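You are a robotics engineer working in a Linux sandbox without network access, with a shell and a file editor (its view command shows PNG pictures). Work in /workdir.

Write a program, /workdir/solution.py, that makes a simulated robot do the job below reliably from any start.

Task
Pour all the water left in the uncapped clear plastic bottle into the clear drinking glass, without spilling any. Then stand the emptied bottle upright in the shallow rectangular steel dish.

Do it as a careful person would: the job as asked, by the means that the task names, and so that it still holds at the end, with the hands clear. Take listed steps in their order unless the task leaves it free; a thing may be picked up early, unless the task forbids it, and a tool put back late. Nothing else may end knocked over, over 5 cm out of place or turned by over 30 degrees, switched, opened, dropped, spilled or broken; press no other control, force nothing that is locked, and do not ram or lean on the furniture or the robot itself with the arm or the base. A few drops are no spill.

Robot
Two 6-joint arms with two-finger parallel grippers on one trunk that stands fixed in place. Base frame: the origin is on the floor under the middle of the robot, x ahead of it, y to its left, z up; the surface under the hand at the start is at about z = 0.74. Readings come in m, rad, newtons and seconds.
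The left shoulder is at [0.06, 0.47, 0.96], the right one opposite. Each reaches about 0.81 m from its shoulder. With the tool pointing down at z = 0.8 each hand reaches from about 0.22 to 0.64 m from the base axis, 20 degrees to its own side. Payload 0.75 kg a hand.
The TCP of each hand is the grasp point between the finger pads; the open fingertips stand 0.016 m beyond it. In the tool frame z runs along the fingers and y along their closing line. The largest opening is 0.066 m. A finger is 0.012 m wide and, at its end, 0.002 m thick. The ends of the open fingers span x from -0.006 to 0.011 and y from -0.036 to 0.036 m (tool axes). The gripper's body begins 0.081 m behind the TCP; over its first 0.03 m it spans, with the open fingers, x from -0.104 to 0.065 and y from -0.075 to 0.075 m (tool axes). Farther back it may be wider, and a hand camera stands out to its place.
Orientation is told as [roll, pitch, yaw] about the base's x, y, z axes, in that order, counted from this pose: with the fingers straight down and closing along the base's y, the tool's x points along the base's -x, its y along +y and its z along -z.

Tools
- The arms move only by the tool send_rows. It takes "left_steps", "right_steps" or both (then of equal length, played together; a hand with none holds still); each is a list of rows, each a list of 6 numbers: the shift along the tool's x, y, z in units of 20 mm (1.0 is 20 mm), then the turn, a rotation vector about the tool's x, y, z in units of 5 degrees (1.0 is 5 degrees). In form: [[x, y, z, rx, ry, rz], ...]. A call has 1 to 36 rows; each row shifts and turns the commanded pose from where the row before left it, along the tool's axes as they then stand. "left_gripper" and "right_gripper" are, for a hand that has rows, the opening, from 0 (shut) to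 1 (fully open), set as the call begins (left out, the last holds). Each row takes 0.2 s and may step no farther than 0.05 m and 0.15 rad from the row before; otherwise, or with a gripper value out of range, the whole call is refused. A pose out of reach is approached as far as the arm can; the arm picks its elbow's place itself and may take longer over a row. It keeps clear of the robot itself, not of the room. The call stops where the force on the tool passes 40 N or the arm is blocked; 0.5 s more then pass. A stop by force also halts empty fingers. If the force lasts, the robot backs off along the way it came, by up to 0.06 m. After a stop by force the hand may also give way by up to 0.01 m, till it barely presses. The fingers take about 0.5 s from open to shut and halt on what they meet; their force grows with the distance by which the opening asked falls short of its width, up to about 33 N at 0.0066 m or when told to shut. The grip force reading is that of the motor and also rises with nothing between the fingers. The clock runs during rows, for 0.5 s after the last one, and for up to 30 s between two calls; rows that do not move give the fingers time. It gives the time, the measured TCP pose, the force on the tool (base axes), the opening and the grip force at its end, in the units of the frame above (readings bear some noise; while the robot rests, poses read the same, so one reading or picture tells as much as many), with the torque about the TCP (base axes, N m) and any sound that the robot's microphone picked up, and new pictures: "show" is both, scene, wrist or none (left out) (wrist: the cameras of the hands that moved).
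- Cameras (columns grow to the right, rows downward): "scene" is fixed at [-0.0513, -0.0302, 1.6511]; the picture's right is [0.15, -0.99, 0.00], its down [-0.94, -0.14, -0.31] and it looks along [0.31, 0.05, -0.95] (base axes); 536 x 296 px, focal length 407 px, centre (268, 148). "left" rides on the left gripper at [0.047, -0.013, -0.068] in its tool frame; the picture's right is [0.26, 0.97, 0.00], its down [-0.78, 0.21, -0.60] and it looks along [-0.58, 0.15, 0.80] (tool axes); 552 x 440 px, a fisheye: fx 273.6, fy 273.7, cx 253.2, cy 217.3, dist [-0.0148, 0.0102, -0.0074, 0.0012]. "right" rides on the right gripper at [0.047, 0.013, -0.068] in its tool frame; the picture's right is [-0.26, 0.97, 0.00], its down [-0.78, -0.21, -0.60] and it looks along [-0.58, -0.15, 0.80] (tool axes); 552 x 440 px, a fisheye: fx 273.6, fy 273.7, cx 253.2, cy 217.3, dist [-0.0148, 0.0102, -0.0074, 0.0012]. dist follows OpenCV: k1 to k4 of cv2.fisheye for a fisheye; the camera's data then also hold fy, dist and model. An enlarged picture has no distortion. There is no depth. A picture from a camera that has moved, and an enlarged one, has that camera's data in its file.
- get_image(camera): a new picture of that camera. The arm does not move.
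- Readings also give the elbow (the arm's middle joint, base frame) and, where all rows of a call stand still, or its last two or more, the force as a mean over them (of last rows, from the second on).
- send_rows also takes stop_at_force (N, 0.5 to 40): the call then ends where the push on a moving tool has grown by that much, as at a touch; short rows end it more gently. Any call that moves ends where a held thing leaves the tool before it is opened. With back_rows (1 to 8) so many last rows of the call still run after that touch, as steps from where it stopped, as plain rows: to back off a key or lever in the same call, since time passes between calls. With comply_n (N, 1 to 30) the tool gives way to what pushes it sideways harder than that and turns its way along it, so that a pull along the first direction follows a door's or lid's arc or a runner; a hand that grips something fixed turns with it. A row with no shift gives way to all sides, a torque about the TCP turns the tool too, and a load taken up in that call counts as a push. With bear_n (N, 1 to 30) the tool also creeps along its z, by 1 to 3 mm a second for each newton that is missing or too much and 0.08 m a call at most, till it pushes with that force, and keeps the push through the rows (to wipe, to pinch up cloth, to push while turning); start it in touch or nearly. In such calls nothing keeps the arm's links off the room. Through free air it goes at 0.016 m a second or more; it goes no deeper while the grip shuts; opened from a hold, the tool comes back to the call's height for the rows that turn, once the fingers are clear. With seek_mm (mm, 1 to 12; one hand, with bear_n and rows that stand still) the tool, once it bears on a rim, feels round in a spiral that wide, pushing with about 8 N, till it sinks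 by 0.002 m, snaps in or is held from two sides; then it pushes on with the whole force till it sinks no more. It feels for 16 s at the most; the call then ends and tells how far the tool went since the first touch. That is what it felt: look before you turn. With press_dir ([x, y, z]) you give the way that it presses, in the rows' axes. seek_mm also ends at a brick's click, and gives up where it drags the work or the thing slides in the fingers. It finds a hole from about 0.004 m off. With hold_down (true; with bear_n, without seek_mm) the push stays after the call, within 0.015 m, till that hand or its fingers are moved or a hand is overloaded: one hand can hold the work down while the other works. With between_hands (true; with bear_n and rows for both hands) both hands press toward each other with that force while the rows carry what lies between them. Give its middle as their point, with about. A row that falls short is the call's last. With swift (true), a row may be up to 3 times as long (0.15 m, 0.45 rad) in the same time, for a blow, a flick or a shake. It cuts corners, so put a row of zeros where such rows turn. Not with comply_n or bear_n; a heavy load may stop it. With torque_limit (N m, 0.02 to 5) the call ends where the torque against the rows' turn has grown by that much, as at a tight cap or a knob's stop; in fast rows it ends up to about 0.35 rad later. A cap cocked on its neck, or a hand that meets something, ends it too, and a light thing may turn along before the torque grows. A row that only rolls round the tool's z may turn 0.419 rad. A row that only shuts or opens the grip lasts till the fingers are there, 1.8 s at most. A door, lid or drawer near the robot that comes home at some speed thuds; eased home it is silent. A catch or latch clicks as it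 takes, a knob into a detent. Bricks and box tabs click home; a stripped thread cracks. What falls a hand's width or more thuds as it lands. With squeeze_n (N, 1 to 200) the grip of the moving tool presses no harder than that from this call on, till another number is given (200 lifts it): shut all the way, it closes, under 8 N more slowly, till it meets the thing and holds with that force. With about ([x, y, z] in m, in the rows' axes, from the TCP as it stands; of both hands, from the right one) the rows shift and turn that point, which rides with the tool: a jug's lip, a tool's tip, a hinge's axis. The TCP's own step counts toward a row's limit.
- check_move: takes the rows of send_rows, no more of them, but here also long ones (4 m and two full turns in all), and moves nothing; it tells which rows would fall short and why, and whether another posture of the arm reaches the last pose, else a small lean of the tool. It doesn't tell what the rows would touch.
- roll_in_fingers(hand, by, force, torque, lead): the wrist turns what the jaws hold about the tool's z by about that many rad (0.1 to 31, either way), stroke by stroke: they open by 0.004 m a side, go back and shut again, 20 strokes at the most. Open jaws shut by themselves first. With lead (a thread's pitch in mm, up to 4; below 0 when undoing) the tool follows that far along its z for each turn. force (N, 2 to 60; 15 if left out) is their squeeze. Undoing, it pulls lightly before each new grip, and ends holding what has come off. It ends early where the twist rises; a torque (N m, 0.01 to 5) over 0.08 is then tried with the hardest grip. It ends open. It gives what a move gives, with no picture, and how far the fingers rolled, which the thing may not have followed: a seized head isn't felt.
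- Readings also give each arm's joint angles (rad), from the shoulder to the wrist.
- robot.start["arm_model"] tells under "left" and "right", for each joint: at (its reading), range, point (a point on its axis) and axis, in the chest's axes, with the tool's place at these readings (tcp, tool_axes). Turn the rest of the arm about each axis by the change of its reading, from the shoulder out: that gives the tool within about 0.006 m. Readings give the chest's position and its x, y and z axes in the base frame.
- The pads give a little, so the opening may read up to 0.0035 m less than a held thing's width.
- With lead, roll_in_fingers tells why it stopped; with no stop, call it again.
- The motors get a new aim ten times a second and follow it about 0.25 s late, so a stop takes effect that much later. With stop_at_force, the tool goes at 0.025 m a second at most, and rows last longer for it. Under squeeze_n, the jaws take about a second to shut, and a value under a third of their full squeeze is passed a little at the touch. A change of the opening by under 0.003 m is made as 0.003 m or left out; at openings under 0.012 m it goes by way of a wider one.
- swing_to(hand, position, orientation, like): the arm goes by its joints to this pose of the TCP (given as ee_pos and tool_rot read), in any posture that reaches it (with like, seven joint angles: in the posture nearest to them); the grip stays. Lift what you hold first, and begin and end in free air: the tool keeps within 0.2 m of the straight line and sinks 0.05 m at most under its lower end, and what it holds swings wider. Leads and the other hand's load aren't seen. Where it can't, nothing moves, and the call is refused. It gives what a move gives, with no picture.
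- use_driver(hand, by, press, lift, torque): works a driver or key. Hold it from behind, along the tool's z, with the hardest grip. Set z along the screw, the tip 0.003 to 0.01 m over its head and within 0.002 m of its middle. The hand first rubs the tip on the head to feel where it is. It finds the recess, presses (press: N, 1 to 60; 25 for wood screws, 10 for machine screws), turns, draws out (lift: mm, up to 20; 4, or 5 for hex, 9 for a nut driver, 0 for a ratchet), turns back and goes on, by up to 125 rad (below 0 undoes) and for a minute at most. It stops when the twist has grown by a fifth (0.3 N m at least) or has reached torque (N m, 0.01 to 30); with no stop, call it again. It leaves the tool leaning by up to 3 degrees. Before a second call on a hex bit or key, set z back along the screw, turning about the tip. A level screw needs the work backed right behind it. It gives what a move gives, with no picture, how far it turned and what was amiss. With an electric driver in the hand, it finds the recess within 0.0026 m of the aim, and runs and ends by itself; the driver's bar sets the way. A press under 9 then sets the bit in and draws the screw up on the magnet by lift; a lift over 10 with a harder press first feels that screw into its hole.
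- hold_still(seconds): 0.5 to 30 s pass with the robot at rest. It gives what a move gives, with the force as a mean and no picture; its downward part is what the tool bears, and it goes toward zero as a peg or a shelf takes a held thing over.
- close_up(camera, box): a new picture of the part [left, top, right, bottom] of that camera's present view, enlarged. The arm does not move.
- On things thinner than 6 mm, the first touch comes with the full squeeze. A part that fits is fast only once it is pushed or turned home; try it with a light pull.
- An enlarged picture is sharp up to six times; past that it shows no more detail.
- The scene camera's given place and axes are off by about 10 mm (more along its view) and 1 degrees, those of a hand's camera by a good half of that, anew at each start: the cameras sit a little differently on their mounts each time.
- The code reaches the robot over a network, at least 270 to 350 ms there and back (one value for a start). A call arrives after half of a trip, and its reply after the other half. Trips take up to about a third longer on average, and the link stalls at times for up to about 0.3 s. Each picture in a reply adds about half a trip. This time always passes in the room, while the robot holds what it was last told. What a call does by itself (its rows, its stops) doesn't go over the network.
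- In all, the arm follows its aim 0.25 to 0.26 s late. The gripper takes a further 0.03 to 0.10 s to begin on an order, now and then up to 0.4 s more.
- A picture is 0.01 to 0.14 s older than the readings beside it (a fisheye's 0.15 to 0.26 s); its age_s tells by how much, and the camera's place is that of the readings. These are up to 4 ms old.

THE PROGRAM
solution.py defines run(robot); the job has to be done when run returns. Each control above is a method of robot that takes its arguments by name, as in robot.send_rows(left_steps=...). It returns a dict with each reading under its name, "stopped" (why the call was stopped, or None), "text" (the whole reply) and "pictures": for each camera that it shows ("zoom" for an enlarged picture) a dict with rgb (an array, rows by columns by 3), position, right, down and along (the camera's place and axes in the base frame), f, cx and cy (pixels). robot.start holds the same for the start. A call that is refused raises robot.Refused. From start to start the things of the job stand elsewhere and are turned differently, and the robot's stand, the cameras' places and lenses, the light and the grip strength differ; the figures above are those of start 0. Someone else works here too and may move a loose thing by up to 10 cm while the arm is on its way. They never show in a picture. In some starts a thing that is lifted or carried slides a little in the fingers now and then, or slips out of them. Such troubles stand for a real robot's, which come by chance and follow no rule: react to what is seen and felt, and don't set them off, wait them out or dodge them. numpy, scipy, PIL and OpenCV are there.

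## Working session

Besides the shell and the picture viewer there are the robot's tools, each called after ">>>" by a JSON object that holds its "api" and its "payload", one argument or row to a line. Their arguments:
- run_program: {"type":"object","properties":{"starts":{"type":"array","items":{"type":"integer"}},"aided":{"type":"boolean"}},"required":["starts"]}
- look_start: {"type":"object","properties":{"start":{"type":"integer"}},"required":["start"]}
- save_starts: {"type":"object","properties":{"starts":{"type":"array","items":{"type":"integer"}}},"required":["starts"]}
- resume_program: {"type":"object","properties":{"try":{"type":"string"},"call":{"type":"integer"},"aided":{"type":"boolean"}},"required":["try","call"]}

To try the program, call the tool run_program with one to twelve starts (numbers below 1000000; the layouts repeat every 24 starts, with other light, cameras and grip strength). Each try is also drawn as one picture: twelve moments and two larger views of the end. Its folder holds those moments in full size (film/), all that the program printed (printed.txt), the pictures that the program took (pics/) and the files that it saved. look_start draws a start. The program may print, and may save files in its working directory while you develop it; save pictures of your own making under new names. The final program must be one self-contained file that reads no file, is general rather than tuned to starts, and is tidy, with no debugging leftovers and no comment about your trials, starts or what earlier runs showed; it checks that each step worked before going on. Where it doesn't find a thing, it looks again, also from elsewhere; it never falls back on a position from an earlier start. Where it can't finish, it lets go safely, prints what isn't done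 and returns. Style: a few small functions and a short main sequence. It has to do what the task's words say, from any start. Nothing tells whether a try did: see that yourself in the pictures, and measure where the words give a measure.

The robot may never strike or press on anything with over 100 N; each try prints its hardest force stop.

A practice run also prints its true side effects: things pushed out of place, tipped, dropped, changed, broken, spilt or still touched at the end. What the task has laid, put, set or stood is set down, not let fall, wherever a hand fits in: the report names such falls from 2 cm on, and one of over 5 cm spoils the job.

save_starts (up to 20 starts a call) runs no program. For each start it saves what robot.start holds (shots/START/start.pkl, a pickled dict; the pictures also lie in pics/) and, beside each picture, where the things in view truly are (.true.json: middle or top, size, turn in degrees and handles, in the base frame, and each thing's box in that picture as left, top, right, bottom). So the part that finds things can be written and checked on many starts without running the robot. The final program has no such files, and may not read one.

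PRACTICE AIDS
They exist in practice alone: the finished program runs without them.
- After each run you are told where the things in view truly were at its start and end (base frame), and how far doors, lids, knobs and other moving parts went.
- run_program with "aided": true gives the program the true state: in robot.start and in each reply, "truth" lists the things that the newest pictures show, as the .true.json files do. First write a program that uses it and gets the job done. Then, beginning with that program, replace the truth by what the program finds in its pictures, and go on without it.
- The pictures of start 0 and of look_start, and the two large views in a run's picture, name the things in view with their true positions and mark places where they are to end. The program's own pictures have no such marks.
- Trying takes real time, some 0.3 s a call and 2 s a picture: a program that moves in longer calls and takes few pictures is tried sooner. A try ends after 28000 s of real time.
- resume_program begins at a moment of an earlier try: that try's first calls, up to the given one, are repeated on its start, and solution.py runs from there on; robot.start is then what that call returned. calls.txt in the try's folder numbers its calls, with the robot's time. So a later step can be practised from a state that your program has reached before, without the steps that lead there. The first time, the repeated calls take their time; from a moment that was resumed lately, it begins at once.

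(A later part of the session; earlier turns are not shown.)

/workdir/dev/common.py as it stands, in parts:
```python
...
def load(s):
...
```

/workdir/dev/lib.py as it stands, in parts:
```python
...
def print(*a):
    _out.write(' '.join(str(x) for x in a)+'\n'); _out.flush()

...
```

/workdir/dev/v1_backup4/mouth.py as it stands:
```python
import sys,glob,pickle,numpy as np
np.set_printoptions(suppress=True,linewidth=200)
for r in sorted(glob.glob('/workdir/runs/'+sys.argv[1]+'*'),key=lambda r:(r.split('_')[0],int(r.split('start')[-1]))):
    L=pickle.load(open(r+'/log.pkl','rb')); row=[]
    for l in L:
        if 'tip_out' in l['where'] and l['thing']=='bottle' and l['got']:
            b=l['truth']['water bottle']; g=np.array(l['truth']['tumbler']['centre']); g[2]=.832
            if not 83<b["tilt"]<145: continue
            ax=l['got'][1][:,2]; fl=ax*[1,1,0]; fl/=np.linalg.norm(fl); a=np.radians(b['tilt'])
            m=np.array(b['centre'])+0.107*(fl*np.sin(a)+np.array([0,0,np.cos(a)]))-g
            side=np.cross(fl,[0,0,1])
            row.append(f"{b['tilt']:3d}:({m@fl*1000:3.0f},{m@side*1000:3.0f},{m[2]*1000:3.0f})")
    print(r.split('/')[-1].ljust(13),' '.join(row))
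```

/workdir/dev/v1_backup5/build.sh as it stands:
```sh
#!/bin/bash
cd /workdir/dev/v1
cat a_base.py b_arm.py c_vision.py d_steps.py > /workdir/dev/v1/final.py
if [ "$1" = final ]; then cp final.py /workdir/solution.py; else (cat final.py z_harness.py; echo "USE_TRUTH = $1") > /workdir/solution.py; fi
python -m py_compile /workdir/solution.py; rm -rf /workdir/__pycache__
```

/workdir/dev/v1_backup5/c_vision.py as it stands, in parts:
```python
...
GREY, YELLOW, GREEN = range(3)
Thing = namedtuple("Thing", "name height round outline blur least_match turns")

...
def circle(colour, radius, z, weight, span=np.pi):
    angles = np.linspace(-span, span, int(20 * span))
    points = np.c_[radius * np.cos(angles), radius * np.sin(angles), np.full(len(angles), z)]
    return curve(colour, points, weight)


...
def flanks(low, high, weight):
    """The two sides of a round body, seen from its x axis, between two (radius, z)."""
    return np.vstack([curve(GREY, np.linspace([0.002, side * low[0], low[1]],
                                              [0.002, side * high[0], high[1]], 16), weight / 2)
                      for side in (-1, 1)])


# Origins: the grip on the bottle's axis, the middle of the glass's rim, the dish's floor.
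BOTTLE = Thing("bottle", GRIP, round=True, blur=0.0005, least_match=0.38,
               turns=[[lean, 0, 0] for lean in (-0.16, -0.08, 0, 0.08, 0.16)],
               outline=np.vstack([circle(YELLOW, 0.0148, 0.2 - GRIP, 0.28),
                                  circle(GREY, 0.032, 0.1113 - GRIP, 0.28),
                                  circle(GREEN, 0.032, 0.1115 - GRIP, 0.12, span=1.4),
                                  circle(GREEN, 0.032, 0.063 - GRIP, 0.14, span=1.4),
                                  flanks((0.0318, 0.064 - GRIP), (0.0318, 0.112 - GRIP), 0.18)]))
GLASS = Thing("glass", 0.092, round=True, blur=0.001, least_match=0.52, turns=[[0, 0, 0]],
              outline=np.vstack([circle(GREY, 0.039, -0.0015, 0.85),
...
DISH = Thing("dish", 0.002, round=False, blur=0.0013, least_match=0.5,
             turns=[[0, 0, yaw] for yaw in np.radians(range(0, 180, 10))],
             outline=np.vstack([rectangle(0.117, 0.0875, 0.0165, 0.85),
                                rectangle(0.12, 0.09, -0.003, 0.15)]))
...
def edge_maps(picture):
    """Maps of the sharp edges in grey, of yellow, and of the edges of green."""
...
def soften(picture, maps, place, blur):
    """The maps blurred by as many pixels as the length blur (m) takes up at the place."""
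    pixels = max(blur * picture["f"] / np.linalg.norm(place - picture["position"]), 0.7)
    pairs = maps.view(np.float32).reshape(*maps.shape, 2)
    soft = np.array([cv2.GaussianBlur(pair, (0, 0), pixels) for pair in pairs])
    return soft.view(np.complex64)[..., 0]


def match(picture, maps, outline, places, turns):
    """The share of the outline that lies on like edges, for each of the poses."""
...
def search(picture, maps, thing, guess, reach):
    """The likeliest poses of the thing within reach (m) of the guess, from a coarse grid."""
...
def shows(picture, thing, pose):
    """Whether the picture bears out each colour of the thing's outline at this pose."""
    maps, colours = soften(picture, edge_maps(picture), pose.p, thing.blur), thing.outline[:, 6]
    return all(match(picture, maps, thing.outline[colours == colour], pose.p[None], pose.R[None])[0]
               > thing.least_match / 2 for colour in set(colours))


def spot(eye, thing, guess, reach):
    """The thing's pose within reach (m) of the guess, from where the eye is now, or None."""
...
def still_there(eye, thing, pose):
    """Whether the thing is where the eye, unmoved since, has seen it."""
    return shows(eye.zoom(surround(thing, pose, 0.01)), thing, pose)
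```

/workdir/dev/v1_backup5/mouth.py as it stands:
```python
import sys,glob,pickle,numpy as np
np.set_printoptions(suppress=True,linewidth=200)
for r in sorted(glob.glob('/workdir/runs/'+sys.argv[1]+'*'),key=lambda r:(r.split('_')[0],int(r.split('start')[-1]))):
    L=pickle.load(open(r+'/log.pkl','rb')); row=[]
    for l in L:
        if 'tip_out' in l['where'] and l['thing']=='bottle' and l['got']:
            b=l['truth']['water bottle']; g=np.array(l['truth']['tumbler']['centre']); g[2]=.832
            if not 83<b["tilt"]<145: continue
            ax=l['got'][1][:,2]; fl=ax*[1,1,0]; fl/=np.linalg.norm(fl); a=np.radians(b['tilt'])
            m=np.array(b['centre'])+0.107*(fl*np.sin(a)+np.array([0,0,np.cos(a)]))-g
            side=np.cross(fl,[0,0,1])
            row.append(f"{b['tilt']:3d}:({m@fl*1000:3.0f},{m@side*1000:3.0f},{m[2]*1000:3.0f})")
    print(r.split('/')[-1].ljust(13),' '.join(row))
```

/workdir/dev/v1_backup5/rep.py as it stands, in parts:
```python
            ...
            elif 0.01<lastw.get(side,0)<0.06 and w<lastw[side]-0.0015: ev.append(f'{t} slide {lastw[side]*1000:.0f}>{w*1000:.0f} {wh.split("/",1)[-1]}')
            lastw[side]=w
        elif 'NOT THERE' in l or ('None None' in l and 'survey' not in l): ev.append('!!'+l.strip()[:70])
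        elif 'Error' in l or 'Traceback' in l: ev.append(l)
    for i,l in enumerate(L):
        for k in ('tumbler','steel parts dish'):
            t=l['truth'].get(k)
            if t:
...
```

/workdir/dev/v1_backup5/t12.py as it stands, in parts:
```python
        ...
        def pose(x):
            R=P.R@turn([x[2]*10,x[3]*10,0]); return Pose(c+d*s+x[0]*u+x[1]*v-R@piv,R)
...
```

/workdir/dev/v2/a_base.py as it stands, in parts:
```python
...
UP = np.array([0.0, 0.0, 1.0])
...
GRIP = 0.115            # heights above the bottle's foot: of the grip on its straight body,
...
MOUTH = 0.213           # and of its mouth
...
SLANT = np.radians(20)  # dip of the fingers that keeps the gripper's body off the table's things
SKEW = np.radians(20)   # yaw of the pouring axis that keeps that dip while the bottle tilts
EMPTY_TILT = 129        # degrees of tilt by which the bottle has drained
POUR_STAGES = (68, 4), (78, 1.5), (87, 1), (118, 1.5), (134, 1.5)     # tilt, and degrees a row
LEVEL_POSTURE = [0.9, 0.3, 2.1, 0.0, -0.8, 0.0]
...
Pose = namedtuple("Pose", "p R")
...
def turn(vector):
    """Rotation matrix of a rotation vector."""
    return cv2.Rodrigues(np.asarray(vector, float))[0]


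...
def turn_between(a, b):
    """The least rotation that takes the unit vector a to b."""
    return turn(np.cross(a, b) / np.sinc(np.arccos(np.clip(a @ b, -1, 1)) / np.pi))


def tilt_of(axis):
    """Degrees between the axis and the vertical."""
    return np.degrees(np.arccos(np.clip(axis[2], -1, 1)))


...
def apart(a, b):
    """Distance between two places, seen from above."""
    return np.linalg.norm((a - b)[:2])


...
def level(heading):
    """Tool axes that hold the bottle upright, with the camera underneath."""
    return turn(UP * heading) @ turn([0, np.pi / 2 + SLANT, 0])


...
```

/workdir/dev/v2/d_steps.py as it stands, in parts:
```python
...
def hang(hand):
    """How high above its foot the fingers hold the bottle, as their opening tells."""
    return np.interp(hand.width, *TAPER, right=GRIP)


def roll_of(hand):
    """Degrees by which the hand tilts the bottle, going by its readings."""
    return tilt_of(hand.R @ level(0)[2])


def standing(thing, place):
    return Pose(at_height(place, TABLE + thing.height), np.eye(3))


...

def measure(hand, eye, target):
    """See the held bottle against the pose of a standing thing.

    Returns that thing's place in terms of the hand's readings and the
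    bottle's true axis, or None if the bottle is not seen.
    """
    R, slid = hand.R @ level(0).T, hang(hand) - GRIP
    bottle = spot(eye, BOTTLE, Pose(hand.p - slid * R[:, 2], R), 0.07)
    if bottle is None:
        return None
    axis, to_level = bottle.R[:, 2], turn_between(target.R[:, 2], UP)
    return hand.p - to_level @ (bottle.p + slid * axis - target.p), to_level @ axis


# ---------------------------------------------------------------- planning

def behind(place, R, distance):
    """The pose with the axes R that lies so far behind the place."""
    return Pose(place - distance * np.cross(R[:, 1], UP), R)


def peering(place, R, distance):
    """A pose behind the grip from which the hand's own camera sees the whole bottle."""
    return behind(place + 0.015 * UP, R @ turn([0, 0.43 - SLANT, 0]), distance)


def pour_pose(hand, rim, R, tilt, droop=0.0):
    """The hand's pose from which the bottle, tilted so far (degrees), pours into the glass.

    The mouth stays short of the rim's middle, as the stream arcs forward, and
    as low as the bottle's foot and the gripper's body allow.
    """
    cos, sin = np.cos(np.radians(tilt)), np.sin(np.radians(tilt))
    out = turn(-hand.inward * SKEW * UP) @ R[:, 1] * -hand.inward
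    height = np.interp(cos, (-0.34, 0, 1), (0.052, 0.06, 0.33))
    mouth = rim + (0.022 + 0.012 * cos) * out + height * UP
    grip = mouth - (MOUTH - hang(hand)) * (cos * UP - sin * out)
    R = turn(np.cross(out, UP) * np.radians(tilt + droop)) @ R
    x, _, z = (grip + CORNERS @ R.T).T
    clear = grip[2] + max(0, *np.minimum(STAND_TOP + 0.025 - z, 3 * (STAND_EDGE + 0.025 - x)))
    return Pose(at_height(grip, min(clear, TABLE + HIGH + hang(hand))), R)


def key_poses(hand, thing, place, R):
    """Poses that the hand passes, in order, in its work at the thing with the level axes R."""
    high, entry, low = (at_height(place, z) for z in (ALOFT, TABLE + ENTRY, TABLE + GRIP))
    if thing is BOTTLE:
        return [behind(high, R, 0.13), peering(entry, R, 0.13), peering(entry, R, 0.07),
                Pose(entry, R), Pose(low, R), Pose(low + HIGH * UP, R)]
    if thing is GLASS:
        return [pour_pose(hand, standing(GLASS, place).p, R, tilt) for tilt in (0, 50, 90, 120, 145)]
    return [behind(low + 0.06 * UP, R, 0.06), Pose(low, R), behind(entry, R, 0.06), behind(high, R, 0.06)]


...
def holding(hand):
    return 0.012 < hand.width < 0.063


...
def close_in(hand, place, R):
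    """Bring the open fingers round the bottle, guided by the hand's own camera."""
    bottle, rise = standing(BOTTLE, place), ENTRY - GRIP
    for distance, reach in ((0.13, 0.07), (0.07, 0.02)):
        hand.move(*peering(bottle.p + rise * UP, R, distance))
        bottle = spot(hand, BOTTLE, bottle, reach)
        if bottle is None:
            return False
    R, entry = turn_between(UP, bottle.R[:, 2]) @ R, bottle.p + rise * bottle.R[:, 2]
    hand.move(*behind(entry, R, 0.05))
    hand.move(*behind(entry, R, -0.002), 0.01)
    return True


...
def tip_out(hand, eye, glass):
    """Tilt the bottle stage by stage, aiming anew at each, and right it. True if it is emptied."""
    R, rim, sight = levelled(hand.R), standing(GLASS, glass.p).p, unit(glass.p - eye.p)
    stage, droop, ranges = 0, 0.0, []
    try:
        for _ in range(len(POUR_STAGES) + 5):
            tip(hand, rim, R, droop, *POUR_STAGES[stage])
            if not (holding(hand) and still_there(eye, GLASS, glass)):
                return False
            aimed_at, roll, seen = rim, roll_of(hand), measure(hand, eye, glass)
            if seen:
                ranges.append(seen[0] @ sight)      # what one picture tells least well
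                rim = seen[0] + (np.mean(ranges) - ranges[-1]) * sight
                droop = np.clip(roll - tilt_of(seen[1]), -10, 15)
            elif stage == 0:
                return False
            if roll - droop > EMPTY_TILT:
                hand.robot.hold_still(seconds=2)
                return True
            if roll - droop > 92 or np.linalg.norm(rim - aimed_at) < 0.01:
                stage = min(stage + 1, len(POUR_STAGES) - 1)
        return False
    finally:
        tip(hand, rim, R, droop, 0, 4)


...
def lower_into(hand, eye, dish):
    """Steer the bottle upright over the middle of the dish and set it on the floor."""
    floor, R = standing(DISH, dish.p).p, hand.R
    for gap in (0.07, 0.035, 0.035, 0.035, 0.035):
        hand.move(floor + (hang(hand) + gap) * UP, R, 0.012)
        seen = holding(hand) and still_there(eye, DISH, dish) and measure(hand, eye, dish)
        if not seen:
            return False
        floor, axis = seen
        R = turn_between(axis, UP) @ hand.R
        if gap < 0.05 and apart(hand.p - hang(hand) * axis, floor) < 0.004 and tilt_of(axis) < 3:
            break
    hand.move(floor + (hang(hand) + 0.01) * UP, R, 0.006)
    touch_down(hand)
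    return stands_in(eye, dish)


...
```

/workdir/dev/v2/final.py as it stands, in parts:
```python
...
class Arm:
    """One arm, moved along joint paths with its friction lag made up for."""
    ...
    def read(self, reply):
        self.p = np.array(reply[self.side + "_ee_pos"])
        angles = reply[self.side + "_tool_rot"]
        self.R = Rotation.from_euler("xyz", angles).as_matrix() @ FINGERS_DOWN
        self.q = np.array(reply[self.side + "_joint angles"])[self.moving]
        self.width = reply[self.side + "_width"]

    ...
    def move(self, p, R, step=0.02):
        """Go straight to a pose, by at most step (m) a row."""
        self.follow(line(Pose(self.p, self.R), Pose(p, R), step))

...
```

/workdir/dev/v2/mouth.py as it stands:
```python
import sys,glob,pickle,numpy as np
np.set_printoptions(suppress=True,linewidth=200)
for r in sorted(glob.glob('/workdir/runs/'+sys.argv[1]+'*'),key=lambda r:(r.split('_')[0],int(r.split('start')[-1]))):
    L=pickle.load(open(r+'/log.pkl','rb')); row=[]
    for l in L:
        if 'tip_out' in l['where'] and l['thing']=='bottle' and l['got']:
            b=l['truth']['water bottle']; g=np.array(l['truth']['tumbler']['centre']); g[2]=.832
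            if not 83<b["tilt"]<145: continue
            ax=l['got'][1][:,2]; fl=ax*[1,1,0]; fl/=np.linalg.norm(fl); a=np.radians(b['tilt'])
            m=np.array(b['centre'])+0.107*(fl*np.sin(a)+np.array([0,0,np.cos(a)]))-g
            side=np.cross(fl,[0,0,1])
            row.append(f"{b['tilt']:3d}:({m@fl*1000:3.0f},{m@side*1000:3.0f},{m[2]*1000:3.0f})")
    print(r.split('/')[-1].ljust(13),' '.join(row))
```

View /workdir/dev/w.png

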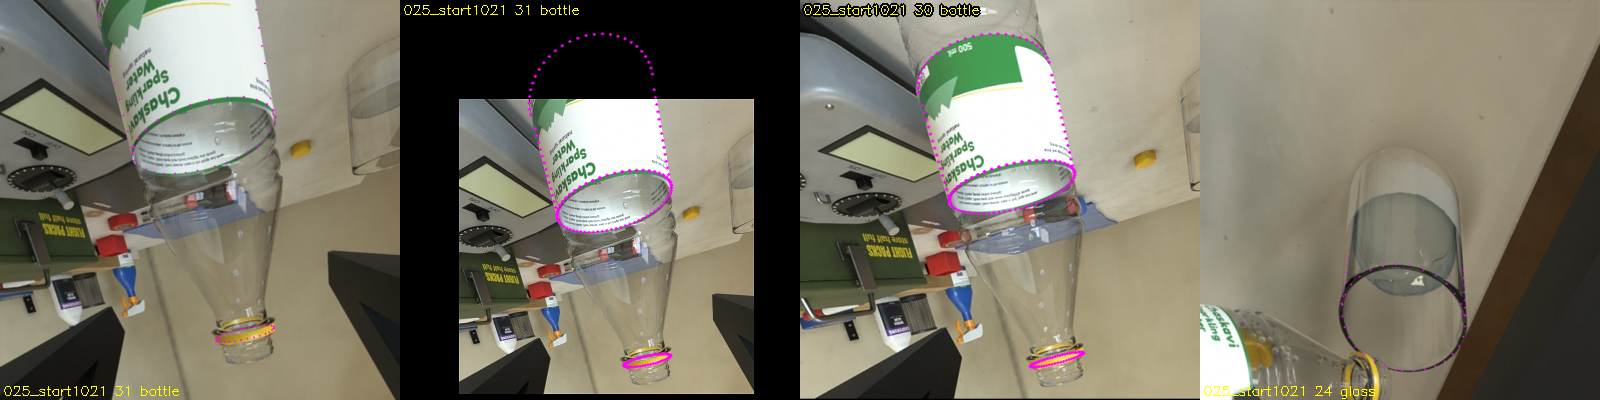

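```bash
cd /workdir/dev/v2; python - <<'E'
def edit(f,*pairs):
    d=open(f).read()
    for a,b in pairs:
        assert d.count(a)==1,(f,d.count(a),a)
        d=d.replace(a,b)
    open(f,'w').write(d)
edit('c_vision.py',
('''Thing = namedtuple("Thing", "name height round outline blur least_match turns")''',
 '''Thing = namedtuple("Thing", "name height round blur least_match turns outline marks", defaults=[()])'''),
('''BOTTLE = Thing("bottle", GRIP, round=True, blur=0.0005, least_match=0.38,
               turns=[[lean, 0, 0] for lean in (-0.16, -0.08, 0, 0.08, 0.16)],
               outline=np.vstack([circle(YELLOW, 0.0148, 0.2 - GRIP, 0.28),
                                  circle(GREY, 0.032, 0.1113 - GRIP, 0.28),
                                  circle(GREEN, 0.032, 0.1115 - GRIP, 0.12, span=1.4),
                                  circle(GREEN, 0.032, 0.063 - GRIP, 0.14, span=1.4),
                                  flanks((0.0318, 0.064 - GRIP), (0.0318, 0.112 - GRIP), 0.18)]))
''','''NECK_RING = circle(YELLOW, 0.0148, 0.2 - GRIP, 0.28)
LABEL_HEM = circle(GREEN, 0.032, 0.063 - GRIP, 0.14, span=1.4)
BOTTLE = Thing("bottle", GRIP, round=True, blur=0.0005, least_match=0.38,
               turns=[[lean, 0, 0] for lean in (-0.16, -0.08, 0, 0.08, 0.16)],
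               outline=np.vstack([NECK_RING, LABEL_HEM,
                                  circle(GREY, 0.032, 0.1113 - GRIP, 0.28),
                                  circle(GREEN, 0.032, 0.1115 - GRIP, 0.12, span=1.4),
                                  flanks((0.0318, 0.064 - GRIP), (0.0318, 0.112 - GRIP), 0.18)]),
               marks=(NECK_RING, LABEL_HEM))
'''),
('''    """Whether the picture bears out each colour of the thing's outline at this pose."""
    maps, colours = soften(picture, edge_maps(picture), pose.p, thing.blur), thing.outline[:, 6]
    return all(match(picture, maps, thing.outline[colours == colour], pose.p[None], pose.R[None])[0]
               > thing.least_match / 2 for colour in set(colours))
''','''    """Whether the picture bears out the thing's outline and each of its marks at this pose."""
    maps = soften(picture, edge_maps(picture), pose.p, thing.blur)
    return all(match(picture, maps, part, pose.p[None], pose.R[None])[0] > thing.least_match / 2
               for part in (thing.outline, *thing.marks))
'''))
d=open('d_steps.py').read()
a=d.index('def measure'); b=d.index('# ---------------------------------------------------------------- planning')
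d=d[:a]+'''def measure(hand, eye, target, place, reach):
    """See the held bottle against the pose of a standing thing.

    In terms of the hand's readings, that thing is within reach (m) of the place.
    Returns its exact place and the bottle's true axis, or None if the bottle is not seen.
    """
    bottle = spot(eye, BOTTLE, Pose(hand.p + target.p - place, hand.R @ level(0).T), reach)
    if bottle is None:
        return None
    to_level = turn_between(target.R[:, 2], UP)
    return hand.p - to_level @ (bottle.p - target.p), to_level @ bottle.R[:, 2]


'''+d[b:]
open('d_steps.py','w').write(d)
edit('d_steps.py',
('''behind(place + 0.015 * UP, R @ turn([0, 0.43 - SLANT, 0]), distance)''','''behind(place, R @ turn([0, 0.18, 0]), distance)'''),
('''peering(entry, R, 0.07)''','''peering(entry, R, 0.08)'''),
('''((0.13, 0.07), (0.07, 0.02))''','''((0.13, 0.07), (0.08, 0.02))'''),
('''def pour_pose(hand, rim, R, tilt, droop=0.0):''','''def pouring_axis(hand, R):
    """The level axis about which the hand with the axes R tilts the bottle's mouth to the robot."""
    return turn(-hand.inward * SKEW * UP) @ np.cross(R[:, 1], UP) * -hand.inward


def pour_pose(hand, rim, R, tilt, droop=0.0):'''),
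('''    out = turn(-hand.inward * SKEW * UP) @ R[:, 1] * -hand.inward
''','''    out = np.cross(UP, pouring_axis(hand, R))
'''),
('''(MOUTH - hang(hand)) * (cos''','''(MOUTH - GRIP) * (cos'''),
('''turn(np.cross(out, UP) * np.radians(tilt + droop))''','''turn(pouring_axis(hand, R) * np.radians(tilt + droop))'''),
('''            aimed_at, roll, seen = rim, roll_of(hand), measure(hand, eye, glass)
            if seen:
                ranges.append(seen[0] @ sight)      # what one picture tells least well
                rim = seen[0] + (np.mean(ranges) - ranges[-1]) * sight
                droop = np.clip(roll - tilt_of(seen[1]), -10, 15)
            elif stage == 0:
                return False
''','''            aimed_at, roll = rim, roll_of(hand)
            seen = measure(hand, eye, glass, rim, 0.03 if stage else 0.07)
            if seen:
                rim = seen[0] - (MOUTH - GRIP) * (seen[1] @ across) * across
                ranges.append(rim @ sight)      # what one picture tells least well
                rim += (np.mean(ranges) - ranges[-1]) * sight
                droop = np.clip(roll - tilt_of(seen[1]), -10, 15)
            elif roll - droop < FLOW_TILT:
                return False
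'''),
('''            if roll - droop > 92 or''','''            if roll - droop > FLOW_TILT or'''),
('''    stage, droop, ranges = 0, 0.0, []
''','''    across, stage, droop, ranges = pouring_axis(hand, R), 0, 0.0, []
'''),
('''    floor, R = standing(DISH, dish.p).p, hand.R
    for gap in (0.07, 0.035, 0.035, 0.035, 0.035):
        hand.move(floor + (hang(hand) + gap) * UP, R, 0.012)
        seen = holding(hand) and still_there(eye, DISH, dish) and measure(hand, eye, dish)
        if not seen:
            return False
        floor, axis = seen
        R = turn_between(axis, UP) @ hand.R
        if gap < 0.05 and apart(hand.p - hang(hand) * axis, floor) < 0.004 and tilt_of(axis) < 3:
            break
    hand.move(floor + (hang(hand) + 0.01) * UP, R, 0.006)
''','''    floor, R = standing(DISH, dish.p).p + (hang(hand) - GRIP) * UP, hand.R
    for gap, reach in [(0.07, 0.07)] + [(0.035, 0.03)] * 4:
        hand.move(floor + (GRIP + gap) * UP, R, 0.012)
        seen = (holding(hand) and still_there(eye, DISH, dish)
                and measure(hand, eye, dish, floor, reach))
        if not seen:
            return False
        floor, axis = seen
        R = turn_between(axis, UP) @ hand.R
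        if gap < 0.05 and apart(hand.p - GRIP * axis, floor) < 0.004 and tilt_of(axis) < 3:
            break
    hand.move(floor + (GRIP + 0.01) * UP, R, 0.006)
'''),
('''return 0.012 < hand.width < 0.063''','''return 0.012 < hand.width < 0.0645'''))
edit('a_base.py',('''EMPTY_TILT = 129        # degrees of tilt by which the bottle has drained
''','''FLOW_TILT = 92          # degrees of tilt about which the water begins to run,
EMPTY_TILT = 129        # and by which the bottle has drained
'''))
edit('rep.py',('''            lastw[side]=w
''','''            lastw[side]=w
            f=re.search(r'\\] (\\d+) ([\\d.]+)',rest)
            if f and int(f.group(1))<12 and 0.01<w<0.0645 and 'touch' not in wh and 'clasp' not in wh:
                hg=(float(p.split()[2])-float(f.group(2)))*1000
                if abs(hg-lastw.get('hang',0))>6: ev.append(f'{t} hang {hg:.0f} t{f.group(1)} {wh.split("/")[-1]}'); lastw['hang']=hg
'''))
E
sed -i 's/^python plan7.*//' build.sh; python - <<'E'
import sys; sys.argv=['x']
from vis import *
exec(open('d_steps.py').read())
class Rb:
    class Refused(Exception): pass
d,th=load(0); r=Rb(); r.start=d; rim=np.array([.4,.2,.832])
for side,h in (('left',-1.57),('right',1.57)):
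    L=Arm(r,side); P=pour_pose(L,rim,level(h),100); print(P.p,P.R[:,2],P.R@level(0)[2])
E
./build.sh False; python rep.py 025
```

```text
[0.509 0.24  0.905] [ 0.672 -0.695 -0.257] [-0.925 -0.338 -0.174]
[0.509 0.16  0.905] [ 0.672  0.695 -0.257] [-0.925  0.338 -0.174]
025_start1015 end [ 1. -2. 99.] 0 min [0.42, 0.58, 0.64] n 7 6 2 
      64.0 l clasp 41; 70.6 l clasp 56; 73.0 hang 120 t2 pick_up; 82.4 hang 131 t5 carry
025_start1020 end [ 0.  0. 99.] 0 min [0.48, 0.75, 0.71] n 7 6 3 
      72.3 l clasp 37; 79.0 l clasp 55; 80.9 hang 112 t1 pick_up; 173.1 hang 105 t5 carry
025_start1021 end [ 5. -4. 99.] 0 min [0.45, 0.7, 0.65] n 7 8 2 
      71.6 l clasp 44; 78.0 l clasp 57; 79.9 hang 105 t1 pick_up; 233.1 r clasp 44; 239.5 r clasp 60; 241.4 hang 115 t1 pick_up
025_start1028 end [ 2. -5. 99.] 0 min [0.47, 0.64, 0.72] n 7 6 2 
      75.5 l clasp 43; 82.0 l clasp 55; 83.8 hang 105 t1 pick_up
```

>>> {"api": "run_program", "payload": {
  "starts": [1001,15,10,8,1006,14],
  "aided": true
}}

```text
start 1001: the program ran to its end; ended at 220 s after 122 calls; force stops 0; side effects: none; picture: runs/026_start1001/film.png
truly, at the start (base frame, m): water bottle middle [0.256, 0.033, 0.846], turned -161.0 degrees; tumbler middle [0.333, 0.296, 0.786], turned 27.0 degrees; steel parts dish top [0.305, -0.235, 0.742], turned -104.0 degrees; steel parts dish middle [0.305, -0.235, 0.75], turned -104.0 degrees; checker step key middle [0.512, -0.138, 0.759], slid to -0.0 (shut 0.0, open 0.002); cell checker middle [0.53, -0.11, 0.749], turned -90.0 degrees; kitchen scale tare button middle [0.479, 0.285, 0.759], slid to -0.0 (shut 0.0, open 0.002); elevator stick middle [0.582, 0.053, 0.81], turned to 0.0 degrees (shut 0.0, open 26.0); radio transmitter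 middle [0.584, 0.1, 0.768], turned -90.0 degrees; rudder gimbal middle [0.582, 0.147, 0.777], turned to 0.0 degrees (shut 0.0, open 26.0); aileron gimbal middle [0.582, 0.053, 0.777], turned to 0.0 degrees (shut 0.0, open 26.0); checker lead middle [0.599, -0.15, 0.743]; three-cell battery pack middle [0.528, -0.346, 0.754], turned -76.0 degrees; checker plug middle [0.629, -0.206, 0.745], turned 175.0 degrees; lid middle [0.35, 0.45, 0.746], turned -90.0 degrees; kitchen scale middle [0.565, 0.34, 0.749], turned -90.0 degrees
truly, at the end (base frame, m): water bottle middle [0.266, 0.066, 0.846], turned -166.0 degrees; tumbler middle [0.333, 0.296, 0.786], turned 27.0 degrees; steel parts dish top [0.305, -0.235, 0.742], turned -104.0 degrees; elevator stick middle [0.582, 0.053, 0.81], turned to 0.0 degrees (shut 0.0, open 26.0); radio transmitter middle [0.584, 0.1, 0.768], turned -90.0 degrees; aileron gimbal middle [0.582, 0.053, 0.777], turned to 0.0 degrees (shut 0.0, open 26.0); kitchen scale tare button middle [0.479, 0.285, 0.759], slid to -0.0 (shut 0.0, open 0.002); rudder gimbal middle [0.582, 0.147, 0.777], turned to 0.0 degrees (shut 0.0, open 26.0); checker step key middle [0.512, -0.138, 0.759], slid to -0.0 (shut 0.0, open 0.002)
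truly, parts that move: checker step key slides from 0 (shut) to 2 (open) mm: -0 at the start, -0 to -0 on the way, -0 at the end; kitchen scale tare button slides from 0 (shut) to 2 (open) mm: -0 at the start, -0 to -0 on the way, -0 at the end; elevator stick turns from 0 (shut) to 26 (open) degrees: 0 at the start, 0 to 0 on the way, 0 at the end; rudder gimbal turns from 0 (shut) to 26 (open) degrees: 0 at the start, 0 to 0 on the way, 0 at the end; aileron gimbal turns from 0 (shut) to 26 (open) degrees: 0 at the start, 0 to 0 on the way, 0 at the end; steel box latch turns from 0 (shut) to 110 (open) degrees: -0 at the start, -0 to -0 on the way, -0 at the end; throttle stick turns from -26 (shut) to 26 (open) degrees: -26 at the start, -26 to -26 on the way, -26 at the end; transmitter power switch slides from 0 (shut) to 10 (open) mm: 0 at the start, 0 to 0 on the way, 0 at the end
Not done: standing the bottle in the dish, because the left arm can't reach a place that it needs.

start 15: the program ran to its end; ended at 201 s after 119 calls; force stops 0; side effects: none; picture: runs/026_start15/film.png
truly, at the start (base frame, m): water bottle middle [0.367, -0.015, 0.846], turned -33.0 degrees; tumbler middle [0.325, 0.175, 0.786], turned 9.0 degrees; steel parts dish top [0.318, -0.184, 0.742], turned -160.0 degrees; steel parts dish middle [0.318, -0.184, 0.75], turned -160.0 degrees; throttle stick middle [0.568, 0.147, 0.806], turned to -26.0 degrees (shut -26.0, open 26.0); checker step key middle [0.512, -0.138, 0.759], slid to -0.0 (shut 0.0, open 0.002); elevator stick middle [0.582, 0.053, 0.81], turned to 0.0 degrees (shut 0.0, open 26.0); cell checker middle [0.53, -0.11, 0.749], turned -90.0 degrees; radio transmitter middle [0.584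, 0.1, 0.768], turned -90.0 degrees; kitchen scale tare button middle [0.479, 0.285, 0.759], slid to -0.0 (shut 0.0, open 0.002); rudder gimbal middle [0.582, 0.147, 0.777], turned to 0.0 degrees (shut 0.0, open 26.0); aileron gimbal middle [0.582, 0.053, 0.777], turned to 0.0 degrees (shut 0.0, open 26.0); three-cell battery pack middle [0.528, -0.345, 0.754], turned -76.0 degrees; checker lead middle [0.599, -0.15, 0.743]; checker plug middle [0.629, -0.206, 0.745], turned 175.0 degrees; kitchen scale middle [0.565, 0.34, 0.749], turned -90.0 degrees
truly, at the end (base frame, m): water bottle middle [0.319, -0.182, 0.849], turned -37.0 degrees; tumbler middle [0.325, 0.175, 0.786], turned 9.0 degrees; steel parts dish top [0.318, -0.184, 0.742], turned -160.0 degrees; steel parts dish middle [0.318, -0.184, 0.75], turned -160.0 degrees; cell checker middle [0.53, -0.11, 0.749], turned -90.0 degrees; elevator stick middle [0.582, 0.053, 0.81], turned to 0.0 degrees (shut 0.0, open 26.0); three-cell battery pack middle [0.528, -0.345, 0.754], turned -76.0 degrees
truly, parts that move: throttle stick turns from -26 (shut) to 26 (open) degrees: -26 at the start, -26 to -26 on the way, -26 at the end; checker step key slides from 0 (shut) to 2 (open) mm: -0 at the start, -0 to -0 on the way, -0 at the end; elevator stick turns from 0 (shut) to 26 (open) degrees: 0 at the start, 0 to 0 on the way, 0 at the end; kitchen scale tare button slides from 0 (shut) to 2 (open) mm: -0 at the start, -0 to -0 on the way, -0 at the end; rudder gimbal turns from 0 (shut) to 26 (open) degrees: 0 at the start, 0 to 0 on the way, 0 at the end; aileron gimbal turns from 0 (shut) to 26 (open) degrees: 0 at the start, 0 to 0 on the way, 0 at the end; steel box latch turns from 0 (shut)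 to 110 (open) degrees: -0 at the start, -0 to -0 on the way, -0 at the end; left case latch turns from 0 (shut) to 146 (open) degrees: 146 at the start, 146 to 146 on the way, 146 at the end

start 10: the program ran to its end; ended at 202 s after 118 calls; force stops 0; side effects: none; picture: runs/026_start10/film.png
truly, at the start (base frame, m): water bottle middle [0.504, 0.051, 0.846], turned -114.0 degrees; tumbler middle [0.339, 0.272, 0.786], turned 17.0 degrees; steel parts dish top [0.342, -0.166, 0.742], turned 13.0 degrees; steel parts dish middle [0.342, -0.166, 0.75], turned 13.0 degrees; cell checker middle [0.63, -0.11, 0.749], turned -90.0 degrees; elevator stick middle [0.682, 0.053, 0.81], turned to 0.0 degrees (shut 0.0, open 26.0); kitchen scale tare button middle [0.579, 0.285, 0.759], slid to -0.0 (shut 0.0, open 0.002); aileron gimbal middle [0.682, 0.053, 0.777], turned to 0.0 degrees (shut 0.0, open 26.0)
truly, at the end (base frame, m): water bottle middle [0.345, -0.171, 0.849], turned -133.0 degrees; tumbler middle [0.339, 0.272, 0.786], turned 17.0 degrees; steel parts dish top [0.342, -0.166, 0.742], turned 13.0 degrees; steel parts dish middle [0.342, -0.166, 0.75], turned 13.0 degrees; cell checker middle [0.63, -0.11, 0.749], turned -90.0 degrees
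truly, parts that move: elevator stick turns from 0 (shut) to 26 (open) degrees: 0 at the start, 0 to 0 on the way, 0 at the end; kitchen scale tare button slides from 0 (shut) to 2 (open) mm: -0 at the start, -0 to -0 on the way, -0 at the end; aileron gimbal turns from 0 (shut) to 26 (open) degrees: 0 at the start, 0 to 0 on the way, 0 at the end; throttle stick turns from -26 (shut) to 26 (open) degrees: -26 at the start, -26 to -26 on the way, -26 at the end; rudder gimbal turns from 0 (shut) to 26 (open) degrees: 0 at the start, 0 to 0 on the way, 0 at the end; steel box latch turns from 0 (shut) to 110 (open) degrees: -0 at the start, -0 to -0 on the way, -0 at the end; servo horn turns from -70 (shut) to 70 (open) degrees: 22 at the start, 22 to 22 on the way, 22 at the end; motor hold switch turns from -18 (shut) to 18 (open) degrees: 18 at the start, 18 to 18 on the way, 18 at the end

start 8: the program ran to its end; ended at 206 s after 117 calls; force stops 0; side effects: none; picture: runs/026_start8/film.png
truly, at the start (base frame, m): water bottle middle [0.251, -0.052, 0.846], turned 120.0 degrees; tumbler middle [0.376, 0.183, 0.786], turned 127.0 degrees; steel parts dish top [0.423, -0.14, 0.742], turned -79.0 degrees; steel parts dish middle [0.423, -0.14, 0.75], turned -79.0 degrees; kitchen scale tare button middle [0.479, 0.285, 0.759], slid to -0.0 (shut 0.0, open 0.002); elevator stick middle [0.582, 0.053, 0.81], turned to 0.0 degrees (shut 0.0, open 26.0); rudder gimbal middle [0.582, 0.147, 0.777], turned to 0.0 degrees (shut 0.0, open 26.0); radio transmitter middle [0.584, 0.1, 0.768], turned -90.0 degrees; aileron gimbal middle [0.582, 0.053, 0.777], turned to 0.0 degrees (shut 0.0, open 26.0); cell checker middle [0.53, -0.11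, 0.749], turned -90.0 degrees; lid middle [0.35, 0.45, 0.746], turned -90.0 degrees
truly, at the end (base frame, m): water bottle middle [0.425, -0.143, 0.849], turned 152.0 degrees; tumbler middle [0.376, 0.183, 0.786], turned 127.0 degrees; steel parts dish top [0.423, -0.14, 0.742], turned -79.0 degrees; steel parts dish middle [0.423, -0.14, 0.75], turned -79.0 degrees; checker step key middle [0.512, -0.138, 0.759], slid to -0.0 (shut 0.0, open 0.002); elevator stick middle [0.582, 0.053, 0.81], turned to 0.0 degrees (shut 0.0, open 26.0); cell checker middle [0.53, -0.11, 0.749], turned -90.0 degrees; aileron gimbal middle [0.582, 0.053, 0.777], turned to 0.0 degrees (shut 0.0, open 26.0); three-cell battery pack middle [0.528, -0.345, 0.754], turned -76.0 degrees; checker lead middle [0.599, -0.15, 0.743]; radio transmitter middle [0.584, 0.1, 0.768], turned -90.0 degrees; four-cell battery pack middle [0.6, -0.33, 0.754], turned -99.0 degrees; rudder gimbal middle [0.582, 0.147, 0.777], turned to 0.0 degrees (shut 0.0, open 26.0); checker plug middle [0.629, -0.206, 0.745], turned 175.0 degrees; three-cell battery pack middle [0.67, -0.31, 0.754], turned -86.0 degrees; tester knob middle [0.725, -0.087, 0.77], turned to 0.0 degrees (shut -120.0, open 120.0)
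truly, parts that move: kitchen scale tare button slides from 0 (shut) to 2 (open) mm: -0 at the start, -0 to -0 on the way, -0 at the end; elevator stick turns from 0 (shut) to 26 (open) degrees: 0 at the start, 0 to 0 on the way, 0 at the end; rudder gimbal turns from 0 (shut) to 26 (open) degrees: 0 at the start, 0 to 0 on the way, 0 at the end; aileron gimbal turns from 0 (shut) to 26 (open) degrees: 0 at the start, 0 to 0 on the way, 0 at the end; steel box latch turns from 0 (shut) to 110 (open) degrees: -0 at the start, -0 to -0 on the way, -0 at the end; throttle stick turns from -26 (shut) to 26 (open) degrees: -26 at the start, -26 to -26 on the way, -26 at the end; transmitter power switch slides from 0 (shut) to 10 (open) mm: 0 at the start, 0 to 0 on the way, 0 at the end; tester knob turns from -120 (shut) to 120 (open) degrees: 0 at the start, 0 to 0 on the way, 0 at the end

start 1006: the program ran to its end; ended at 228 s after 126 calls; force stops 0; side effects: none; picture: runs/026_start1006/film.png
truly, at the start (base frame, m): water bottle middle [0.384, -0.024, 0.846], turned 60.0 degrees; tumbler middle [0.291, 0.174, 0.786], turned 82.0 degrees; steel parts dish top [0.29, -0.159, 0.742], turned -111.0 degrees; throttle stick middle [0.568, 0.147, 0.806], turned to -26.0 degrees (shut -26.0, open 26.0); kitchen scale tare button middle [0.479, 0.285, 0.759], slid to -0.0 (shut 0.0, open 0.002); rudder gimbal middle [0.582, 0.147, 0.777], turned to 0.0 degrees (shut 0.0, open 26.0); steel parts dish middle [0.29, -0.159, 0.75], turned -111.0 degrees; radio transmitter middle [0.584, 0.1, 0.768], turned -90.0 degrees; kitchen scale middle [0.565, 0.34, 0.749], turned -90.0 degrees; lid middle [0.35, 0.45, 0.746], turned -90.0 degrees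; checker step key middle [0.512, -0.138, 0.759], slid to -0.0 (shut 0.0, open 0.002); steel box latch middle [0.695, 0.23, 0.817], turned to -0.0 degrees (shut 0.0, open 110.0); cell checker middle [0.53, -0.11, 0.749], turned -90.0 degrees; three-cell battery pack middle [0.528, -0.345, 0.754], turned -76.0 degrees
truly, at the end (base frame, m): water bottle middle [0.289, -0.157, 0.849], turned 28.0 degrees; tumbler middle [0.291, 0.174, 0.786], turned 82.0 degrees; steel parts dish top [0.29, -0.159, 0.742], turned -111.0 degrees; steel parts dish middle [0.29, -0.159, 0.75], turned -111.0 degrees; checker step key middle [0.512, -0.138, 0.759], slid to -0.0 (shut 0.0, open 0.002); cell checker middle [0.53, -0.11, 0.749], turned -90.0 degrees; aileron gimbal middle [0.582, 0.053, 0.777], turned to 0.0 degrees (shut 0.0, open 26.0); checker lead middle [0.599, -0.15, 0.743]; three-cell battery pack middle [0.528, -0.345, 0.754], turned -76.0 degrees
truly, parts that move: throttle stick turns from -26 (shut) to 26 (open) degrees: -26 at the start, -26 to -26 on the way, -26 at the end; kitchen scale tare button slides from 0 (shut) to 2 (open) mm: -0 at the start, -0 to -0 on the way, -0 at the end; rudder gimbal turns from 0 (shut) to 26 (open) degrees: 0 at the start, 0 to 0 on the way, 0 at the end; checker step key slides from 0 (shut) to 2 (open) mm: -0 at the start, -0 to -0 on the way, -0 at the end; steel box latch turns from 0 (shut) to 110 (open) degrees: -0 at the start, -0 to -0 on the way, -0 at the end; transmitter power switch slides from 0 (shut) to 10 (open) mm: 0 at the start, 0 to 0 on the way, 0 at the end; aileron gimbal turns from 0 (shut) to 26 (open) degrees: 0 at the start, 0 to 0 on the way, 0 at the end; elevator stick turns from 0 (shut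) to 26 (open) degrees: 0 at the start, 0 to 0 on the way, 0 at the end

start 14: the program ran to its end; ended at 198 s after 116 calls; force stops 0; side effects: none; picture: runs/026_start14/film.png
truly, at the start (base frame, m): water bottle middle [0.304, 0.041, 0.846], turned -2.0 degrees; tumbler middle [0.228, 0.185, 0.786], turned 173.0 degrees; steel parts dish top [0.345, -0.14, 0.742], turned -113.0 degrees; steel parts dish middle [0.345, -0.14, 0.75], turned -113.0 degrees; kitchen scale tare button middle [0.479, 0.285, 0.759], slid to -0.0 (shut 0.0, open 0.002); throttle stick middle [0.568, 0.147, 0.806], turned to -26.0 degrees (shut -26.0, open 26.0); rudder gimbal middle [0.582, 0.147, 0.777], turned to 0.0 degrees (shut 0.0, open 26.0); radio transmitter middle [0.584, 0.1, 0.768], turned -90.0 degrees; checker step key middle [0.512, -0.138, 0.759], slid to -0.0 (shut 0.0, open 0.002); lid middle [0.35, 0.45, 0.746], turned -90.0 degrees; kitchen scale middle [0.565, 0.34, 0.749], turned -90.0 degrees; aileron gimbal middle [0.582, 0.053, 0.777], turned to 0.0 degrees (shut 0.0, open 26.0); cell checker middle [0.53, -0.11, 0.749], turned -90.0 degrees; steel box latch middle [0.695, 0.23, 0.817], turned to -0.0 degrees (shut 0.0, open 110.0)
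truly, at the end (base frame, m): water bottle middle [0.345, -0.14, 0.849], turned 18.0 degrees; tumbler middle [0.228, 0.185, 0.786], turned 173.0 degrees; steel parts dish top [0.345, -0.14, 0.742], turned -113.0 degrees; steel parts dish middle [0.345, -0.14, 0.75], turned -113.0 degrees; checker step key middle [0.512, -0.138, 0.759], slid to -0.0 (shut 0.0, open 0.002); cell checker middle [0.53, -0.11, 0.749], turned -90.0 degrees; aileron gimbal middle [0.582, 0.053, 0.777], turned to 0.0 degrees (shut 0.0, open 26.0); three-cell battery pack middle [0.528, -0.345, 0.754], turned -76.0 degrees; throttle stick middle [0.568, 0.147, 0.806], turned to -26.0 degrees (shut -26.0, open 26.0); radio transmitter middle [0.584, 0.1, 0.768], turned -90.0 degrees; checker lead middle [0.599, -0.15, 0.743]; rudder gimbal middle [0.582, 0.147, 0.777], turned to 0.0 degrees (shut 0.0, open 26.0)
truly, parts that move: kitchen scale tare button slides from 0 (shut) to 2 (open) mm: -0 at the start, -0 to -0 on the way, -0 at the end; throttle stick turns from -26 (shut) to 26 (open) degrees: -26 at the start, -26 to -26 on the way, -26 at the end; rudder gimbal turns from 0 (shut) to 26 (open) degrees: 0 at the start, 0 to 0 on the way, 0 at the end; checker step key slides from 0 (shut) to 2 (open) mm: -0 at the start, -0 to -0 on the way, -0 at the end; aileron gimbal turns from 0 (shut) to 26 (open) degrees: 0 at the start, 0 to 0 on the way, 0 at the end; steel box latch turns from 0 (shut) to 110 (open) degrees: -0 at the start, -0 to -0 on the way, -0 at the end; transmitter power switch slides from 0 (shut) to 10 (open) mm: 0 at the start, 0 to 0 on the way, 0 at the end; elevator stick turns from 0 (shut) to 26 (open) degrees: 0 at the start, 0 to 0 on the way, 0 at the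 end
```

```bash
cd /workdir/dev/v2; python rep.py 026; python mouth.py 026; grep -v "still\|survey" ../../runs/026_start1001/out.txt | cut -c1-180 | tail -32
```

```text
026_start8 end [ 2. -3. 99.] 0 min [0.5, 0.72, 0.64] n 7 6 2 
      64.4 l clasp 48; 72.4 hang 117 t1 pick_up
026_start10 end [ 3. -5. 99.] 0 min [0.51, 0.72, 0.63] n 6 6 2 
      59.7 l clasp 42; 66.0 l clasp 58; 67.8 hang 114 t1 pick_up; 168.2 hang 120 t1 lower_into
026_start14 end [ 0.  0. 99.] 0 min [0.5, 0.6, 0.61] n 6 6 3 
      58.0 l clasp 44; 64.5 l clasp 59; 66.3 hang 127 t1 pick_up; 144.4 hang 135 t5 tip
026_start15 end [ 1.  2. 99.] 0 min [0.52, 0.71, 0.62] n 7 6 3 
      66.1 l clasp 46; 72.1 l clasp 59; 74.0 hang 116 t0 pick_up; 82.3 hang 106 t5 carry; 149.9 hang 114 t9 tip; 160.0 hang 120 t10 carry; 177.6 hang 114 t1 lower_into; FALSE 3 bottle survey 0.61
026_start1001 end [ -3.   2. 123.] 1 min [0.41, 0.73, 0.67] n 7 6 2 Not done: standing the bottle in the dish, because the left arm can't reach a place that it needs.
      67.8 l clasp 35; 74.7 l clasp 55; 76.5 hang 115 t1 pick_up; 84.7 slide 55>52 bring_over/carry; 175.2 hang 108 t1 lower_into; 196.3 hang 119 t5 carry
026_start1006 end [-1.  2. 99.] 0 min [0.46, 0.67, 0.65] n 8 6 3 
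      76.1 l clasp 39; 82.9 l clasp 55; 84.9 hang 123 t1 pick_up
026_start8     86:(-23,  3, 77) 117:(-15, -1, 58) 133:(-17,  0, 54)
026_start10    87:(-26, -3, 70) 118:(-17, -3, 46) 133:(-16, -5, 45)
026_start14   116:(-14, -4, 43) 130:(-14, -0, 43)
026_start15    84:(-25,-14, 67) 111:( -7,-17, 55) 131:(-16, -9, 47)
026_start1001  88:(-18,  8, 82) 119:( -8,  8, 55) 135:(-14,  5, 53)
026_start1006  85:(-19,  0, 73) 116:(-11,-13, 53) 136:(-17, -0, 50)
 153.4 l pour/tip_out/tip                       [0.387 0.271 1.014] w 0.0512  [0.398, 0.299, 1.008] 3 0.9 
 155.9 r stand_in_dish/bring_over/carry/park/swing [ 0.54  -0.421  1.2  ] w 0.066  [0.397, 0.299, 1.008] 3 0.9 
 163.9 l stand_in_dish/bring_over/carry         [ 0.281 -0.141  0.894] w 0.0499  [0.281, -0.106, 0.888] 0 0.782 
 166.0 l stand_in_dish/bring_over/carry         [ 0.288 -0.182  0.9  ] w 0.0499  [0.285, -0.147, 0.896] 2 0.788 
 167.2 l stand_in_dish/bring_over/carry         [ 0.287 -0.185  0.918] w 0.0499  [0.283, -0.15, 0.913] 1 0.806 
 169.9 r stand_in_dish/bring_over/find/watch/swing [ 0.296 -0.479  1.13 ] w 0.066  [0.283, -0.15, 0.915] 1 0.807 
   spot 24 stand_in_dish/bring_over/find right dish [ 0.297 -0.248  0.71 ] [0.03  0.065 0.997] off [-0.008 -0.013 -0.032] [0.67 0.36 0.65 0.39 0.7 ] 2.0s
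 175.2 l stand_in_dish/lower_into               [ 0.296 -0.247  0.959] w 0.0499  [0.294, -0.214, 0.959] 1 0.851 
 176.4 l stand_in_dish/lower_into               [ 0.295 -0.248  0.96 ] w 0.0499  [0.293, -0.215, 0.96] 2 0.852 
         err [-2.  0. -6.] lag [-0.06  -0.011]
   spot 26 stand_in_dish/lower_into/measure right bottle [ 0.295 -0.215  0.943] [0.008 0.073 0.997] off [ 0.002  0.    -0.029] [0.45 0.33 0.21 0.33 0.6 ] 1.9s
 182.7 l stand_in_dish/lower_into               [ 0.303 -0.267  0.874] w 0.0499  [0.301, -0.233, 0.874] 1 0.767 
   spot 28 stand_in_dish/lower_into/measure right bottle [ 0.299 -0.242  0.856] [0.038 0.058 0.998] off [-0.003 -0.009 -0.026] [0.56 0.27 0.54 0.56 0.57] 1.9s
 188.7 r give_up/put_back/carry/park/swing      [ 0.537 -0.424  1.208] w 0.066  [0.302, -0.233, 0.873] 1 0.766 
 196.3 l give_up/put_back/carry                 [0.247 0.023 0.92 ] w 0.0491  [0.265, 0.058, 0.911] 5 0.801 
 197.6 l give_up/put_back/touch_down            [0.247 0.023 0.915] w 0.0491  [0.264, 0.059, 0.906] 5 0.796 
 198.8 l give_up/put_back/touch_down            [0.247 0.023 0.909] w 0.0491  [0.264, 0.059, 0.9] 5 0.791 
 200.0 l give_up/put_back/touch_down            [0.247 0.024 0.902] w 0.0491  [0.264, 0.059, 0.893] 5 0.784 
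 201.2 l give_up/put_back/touch_down            [0.247 0.023 0.896] w 0.0491  [0.264, 0.059, 0.888] 5 0.778 
 202.4 l give_up/put_back/touch_down            [0.247 0.023 0.891] w 0.0491  [0.264, 0.059, 0.882] 5 0.772 
 203.7 l give_up/put_back/touch_down            [0.247 0.023 0.885] w 0.0491  [0.264, 0.059, 0.876] 5 0.766 
 204.9 l give_up/put_back/touch_down            [0.247 0.024 0.88 ] w 0.0491  [0.264, 0.059, 0.871] 5 0.761 
 206.1 l give_up/put_back/touch_down            [0.247 0.024 0.872] w 0.0491  [0.263, 0.059, 0.863] 5 0.753 
 207.3 l give_up/put_back/touch_down            [0.246 0.024 0.867] w 0.0491  [0.263, 0.059, 0.858] 5 0.749 
 208.6 l give_up/put_back/touch_down            [0.246 0.024 0.861] w 0.0491  [0.263, 0.06, 0.852] 5 0.742 
 209.8 l give_up/put_back/touch_down            [0.247 0.023 0.857] w 0.0494  [0.263, 0.059, 0.848] 4 0.738 
 211.0 l give_up/put_back/touch_down            [0.248 0.022 0.857] w 0.0494  [0.264, 0.058, 0.848] 5 0.738 
 212.6 l give_up/put_back/let_go/fingers        [0.248 0.022 0.853] w 0.066  [0.263, 0.057, 0.848] 5 0.738 
 215.2 l give_up/put_back/let_go                [0.246 0.024 0.915] w 0.066  [0.266, 0.066, 0.846] 0 0.74 
         err [-1.  2.  4.] lag [-0.042 -0.006]
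 217.9 l give_up/put_back/let_go                [0.271 0.076 0.963] w 0.066  [0.266, 0.066, 0.846] 0 0.74 
 220.1 l give_up/put_back/let_go                [0.27  0.076 1.08 ] w 0.066  [0.266, 0.066, 0.846] 0 0.74 
```

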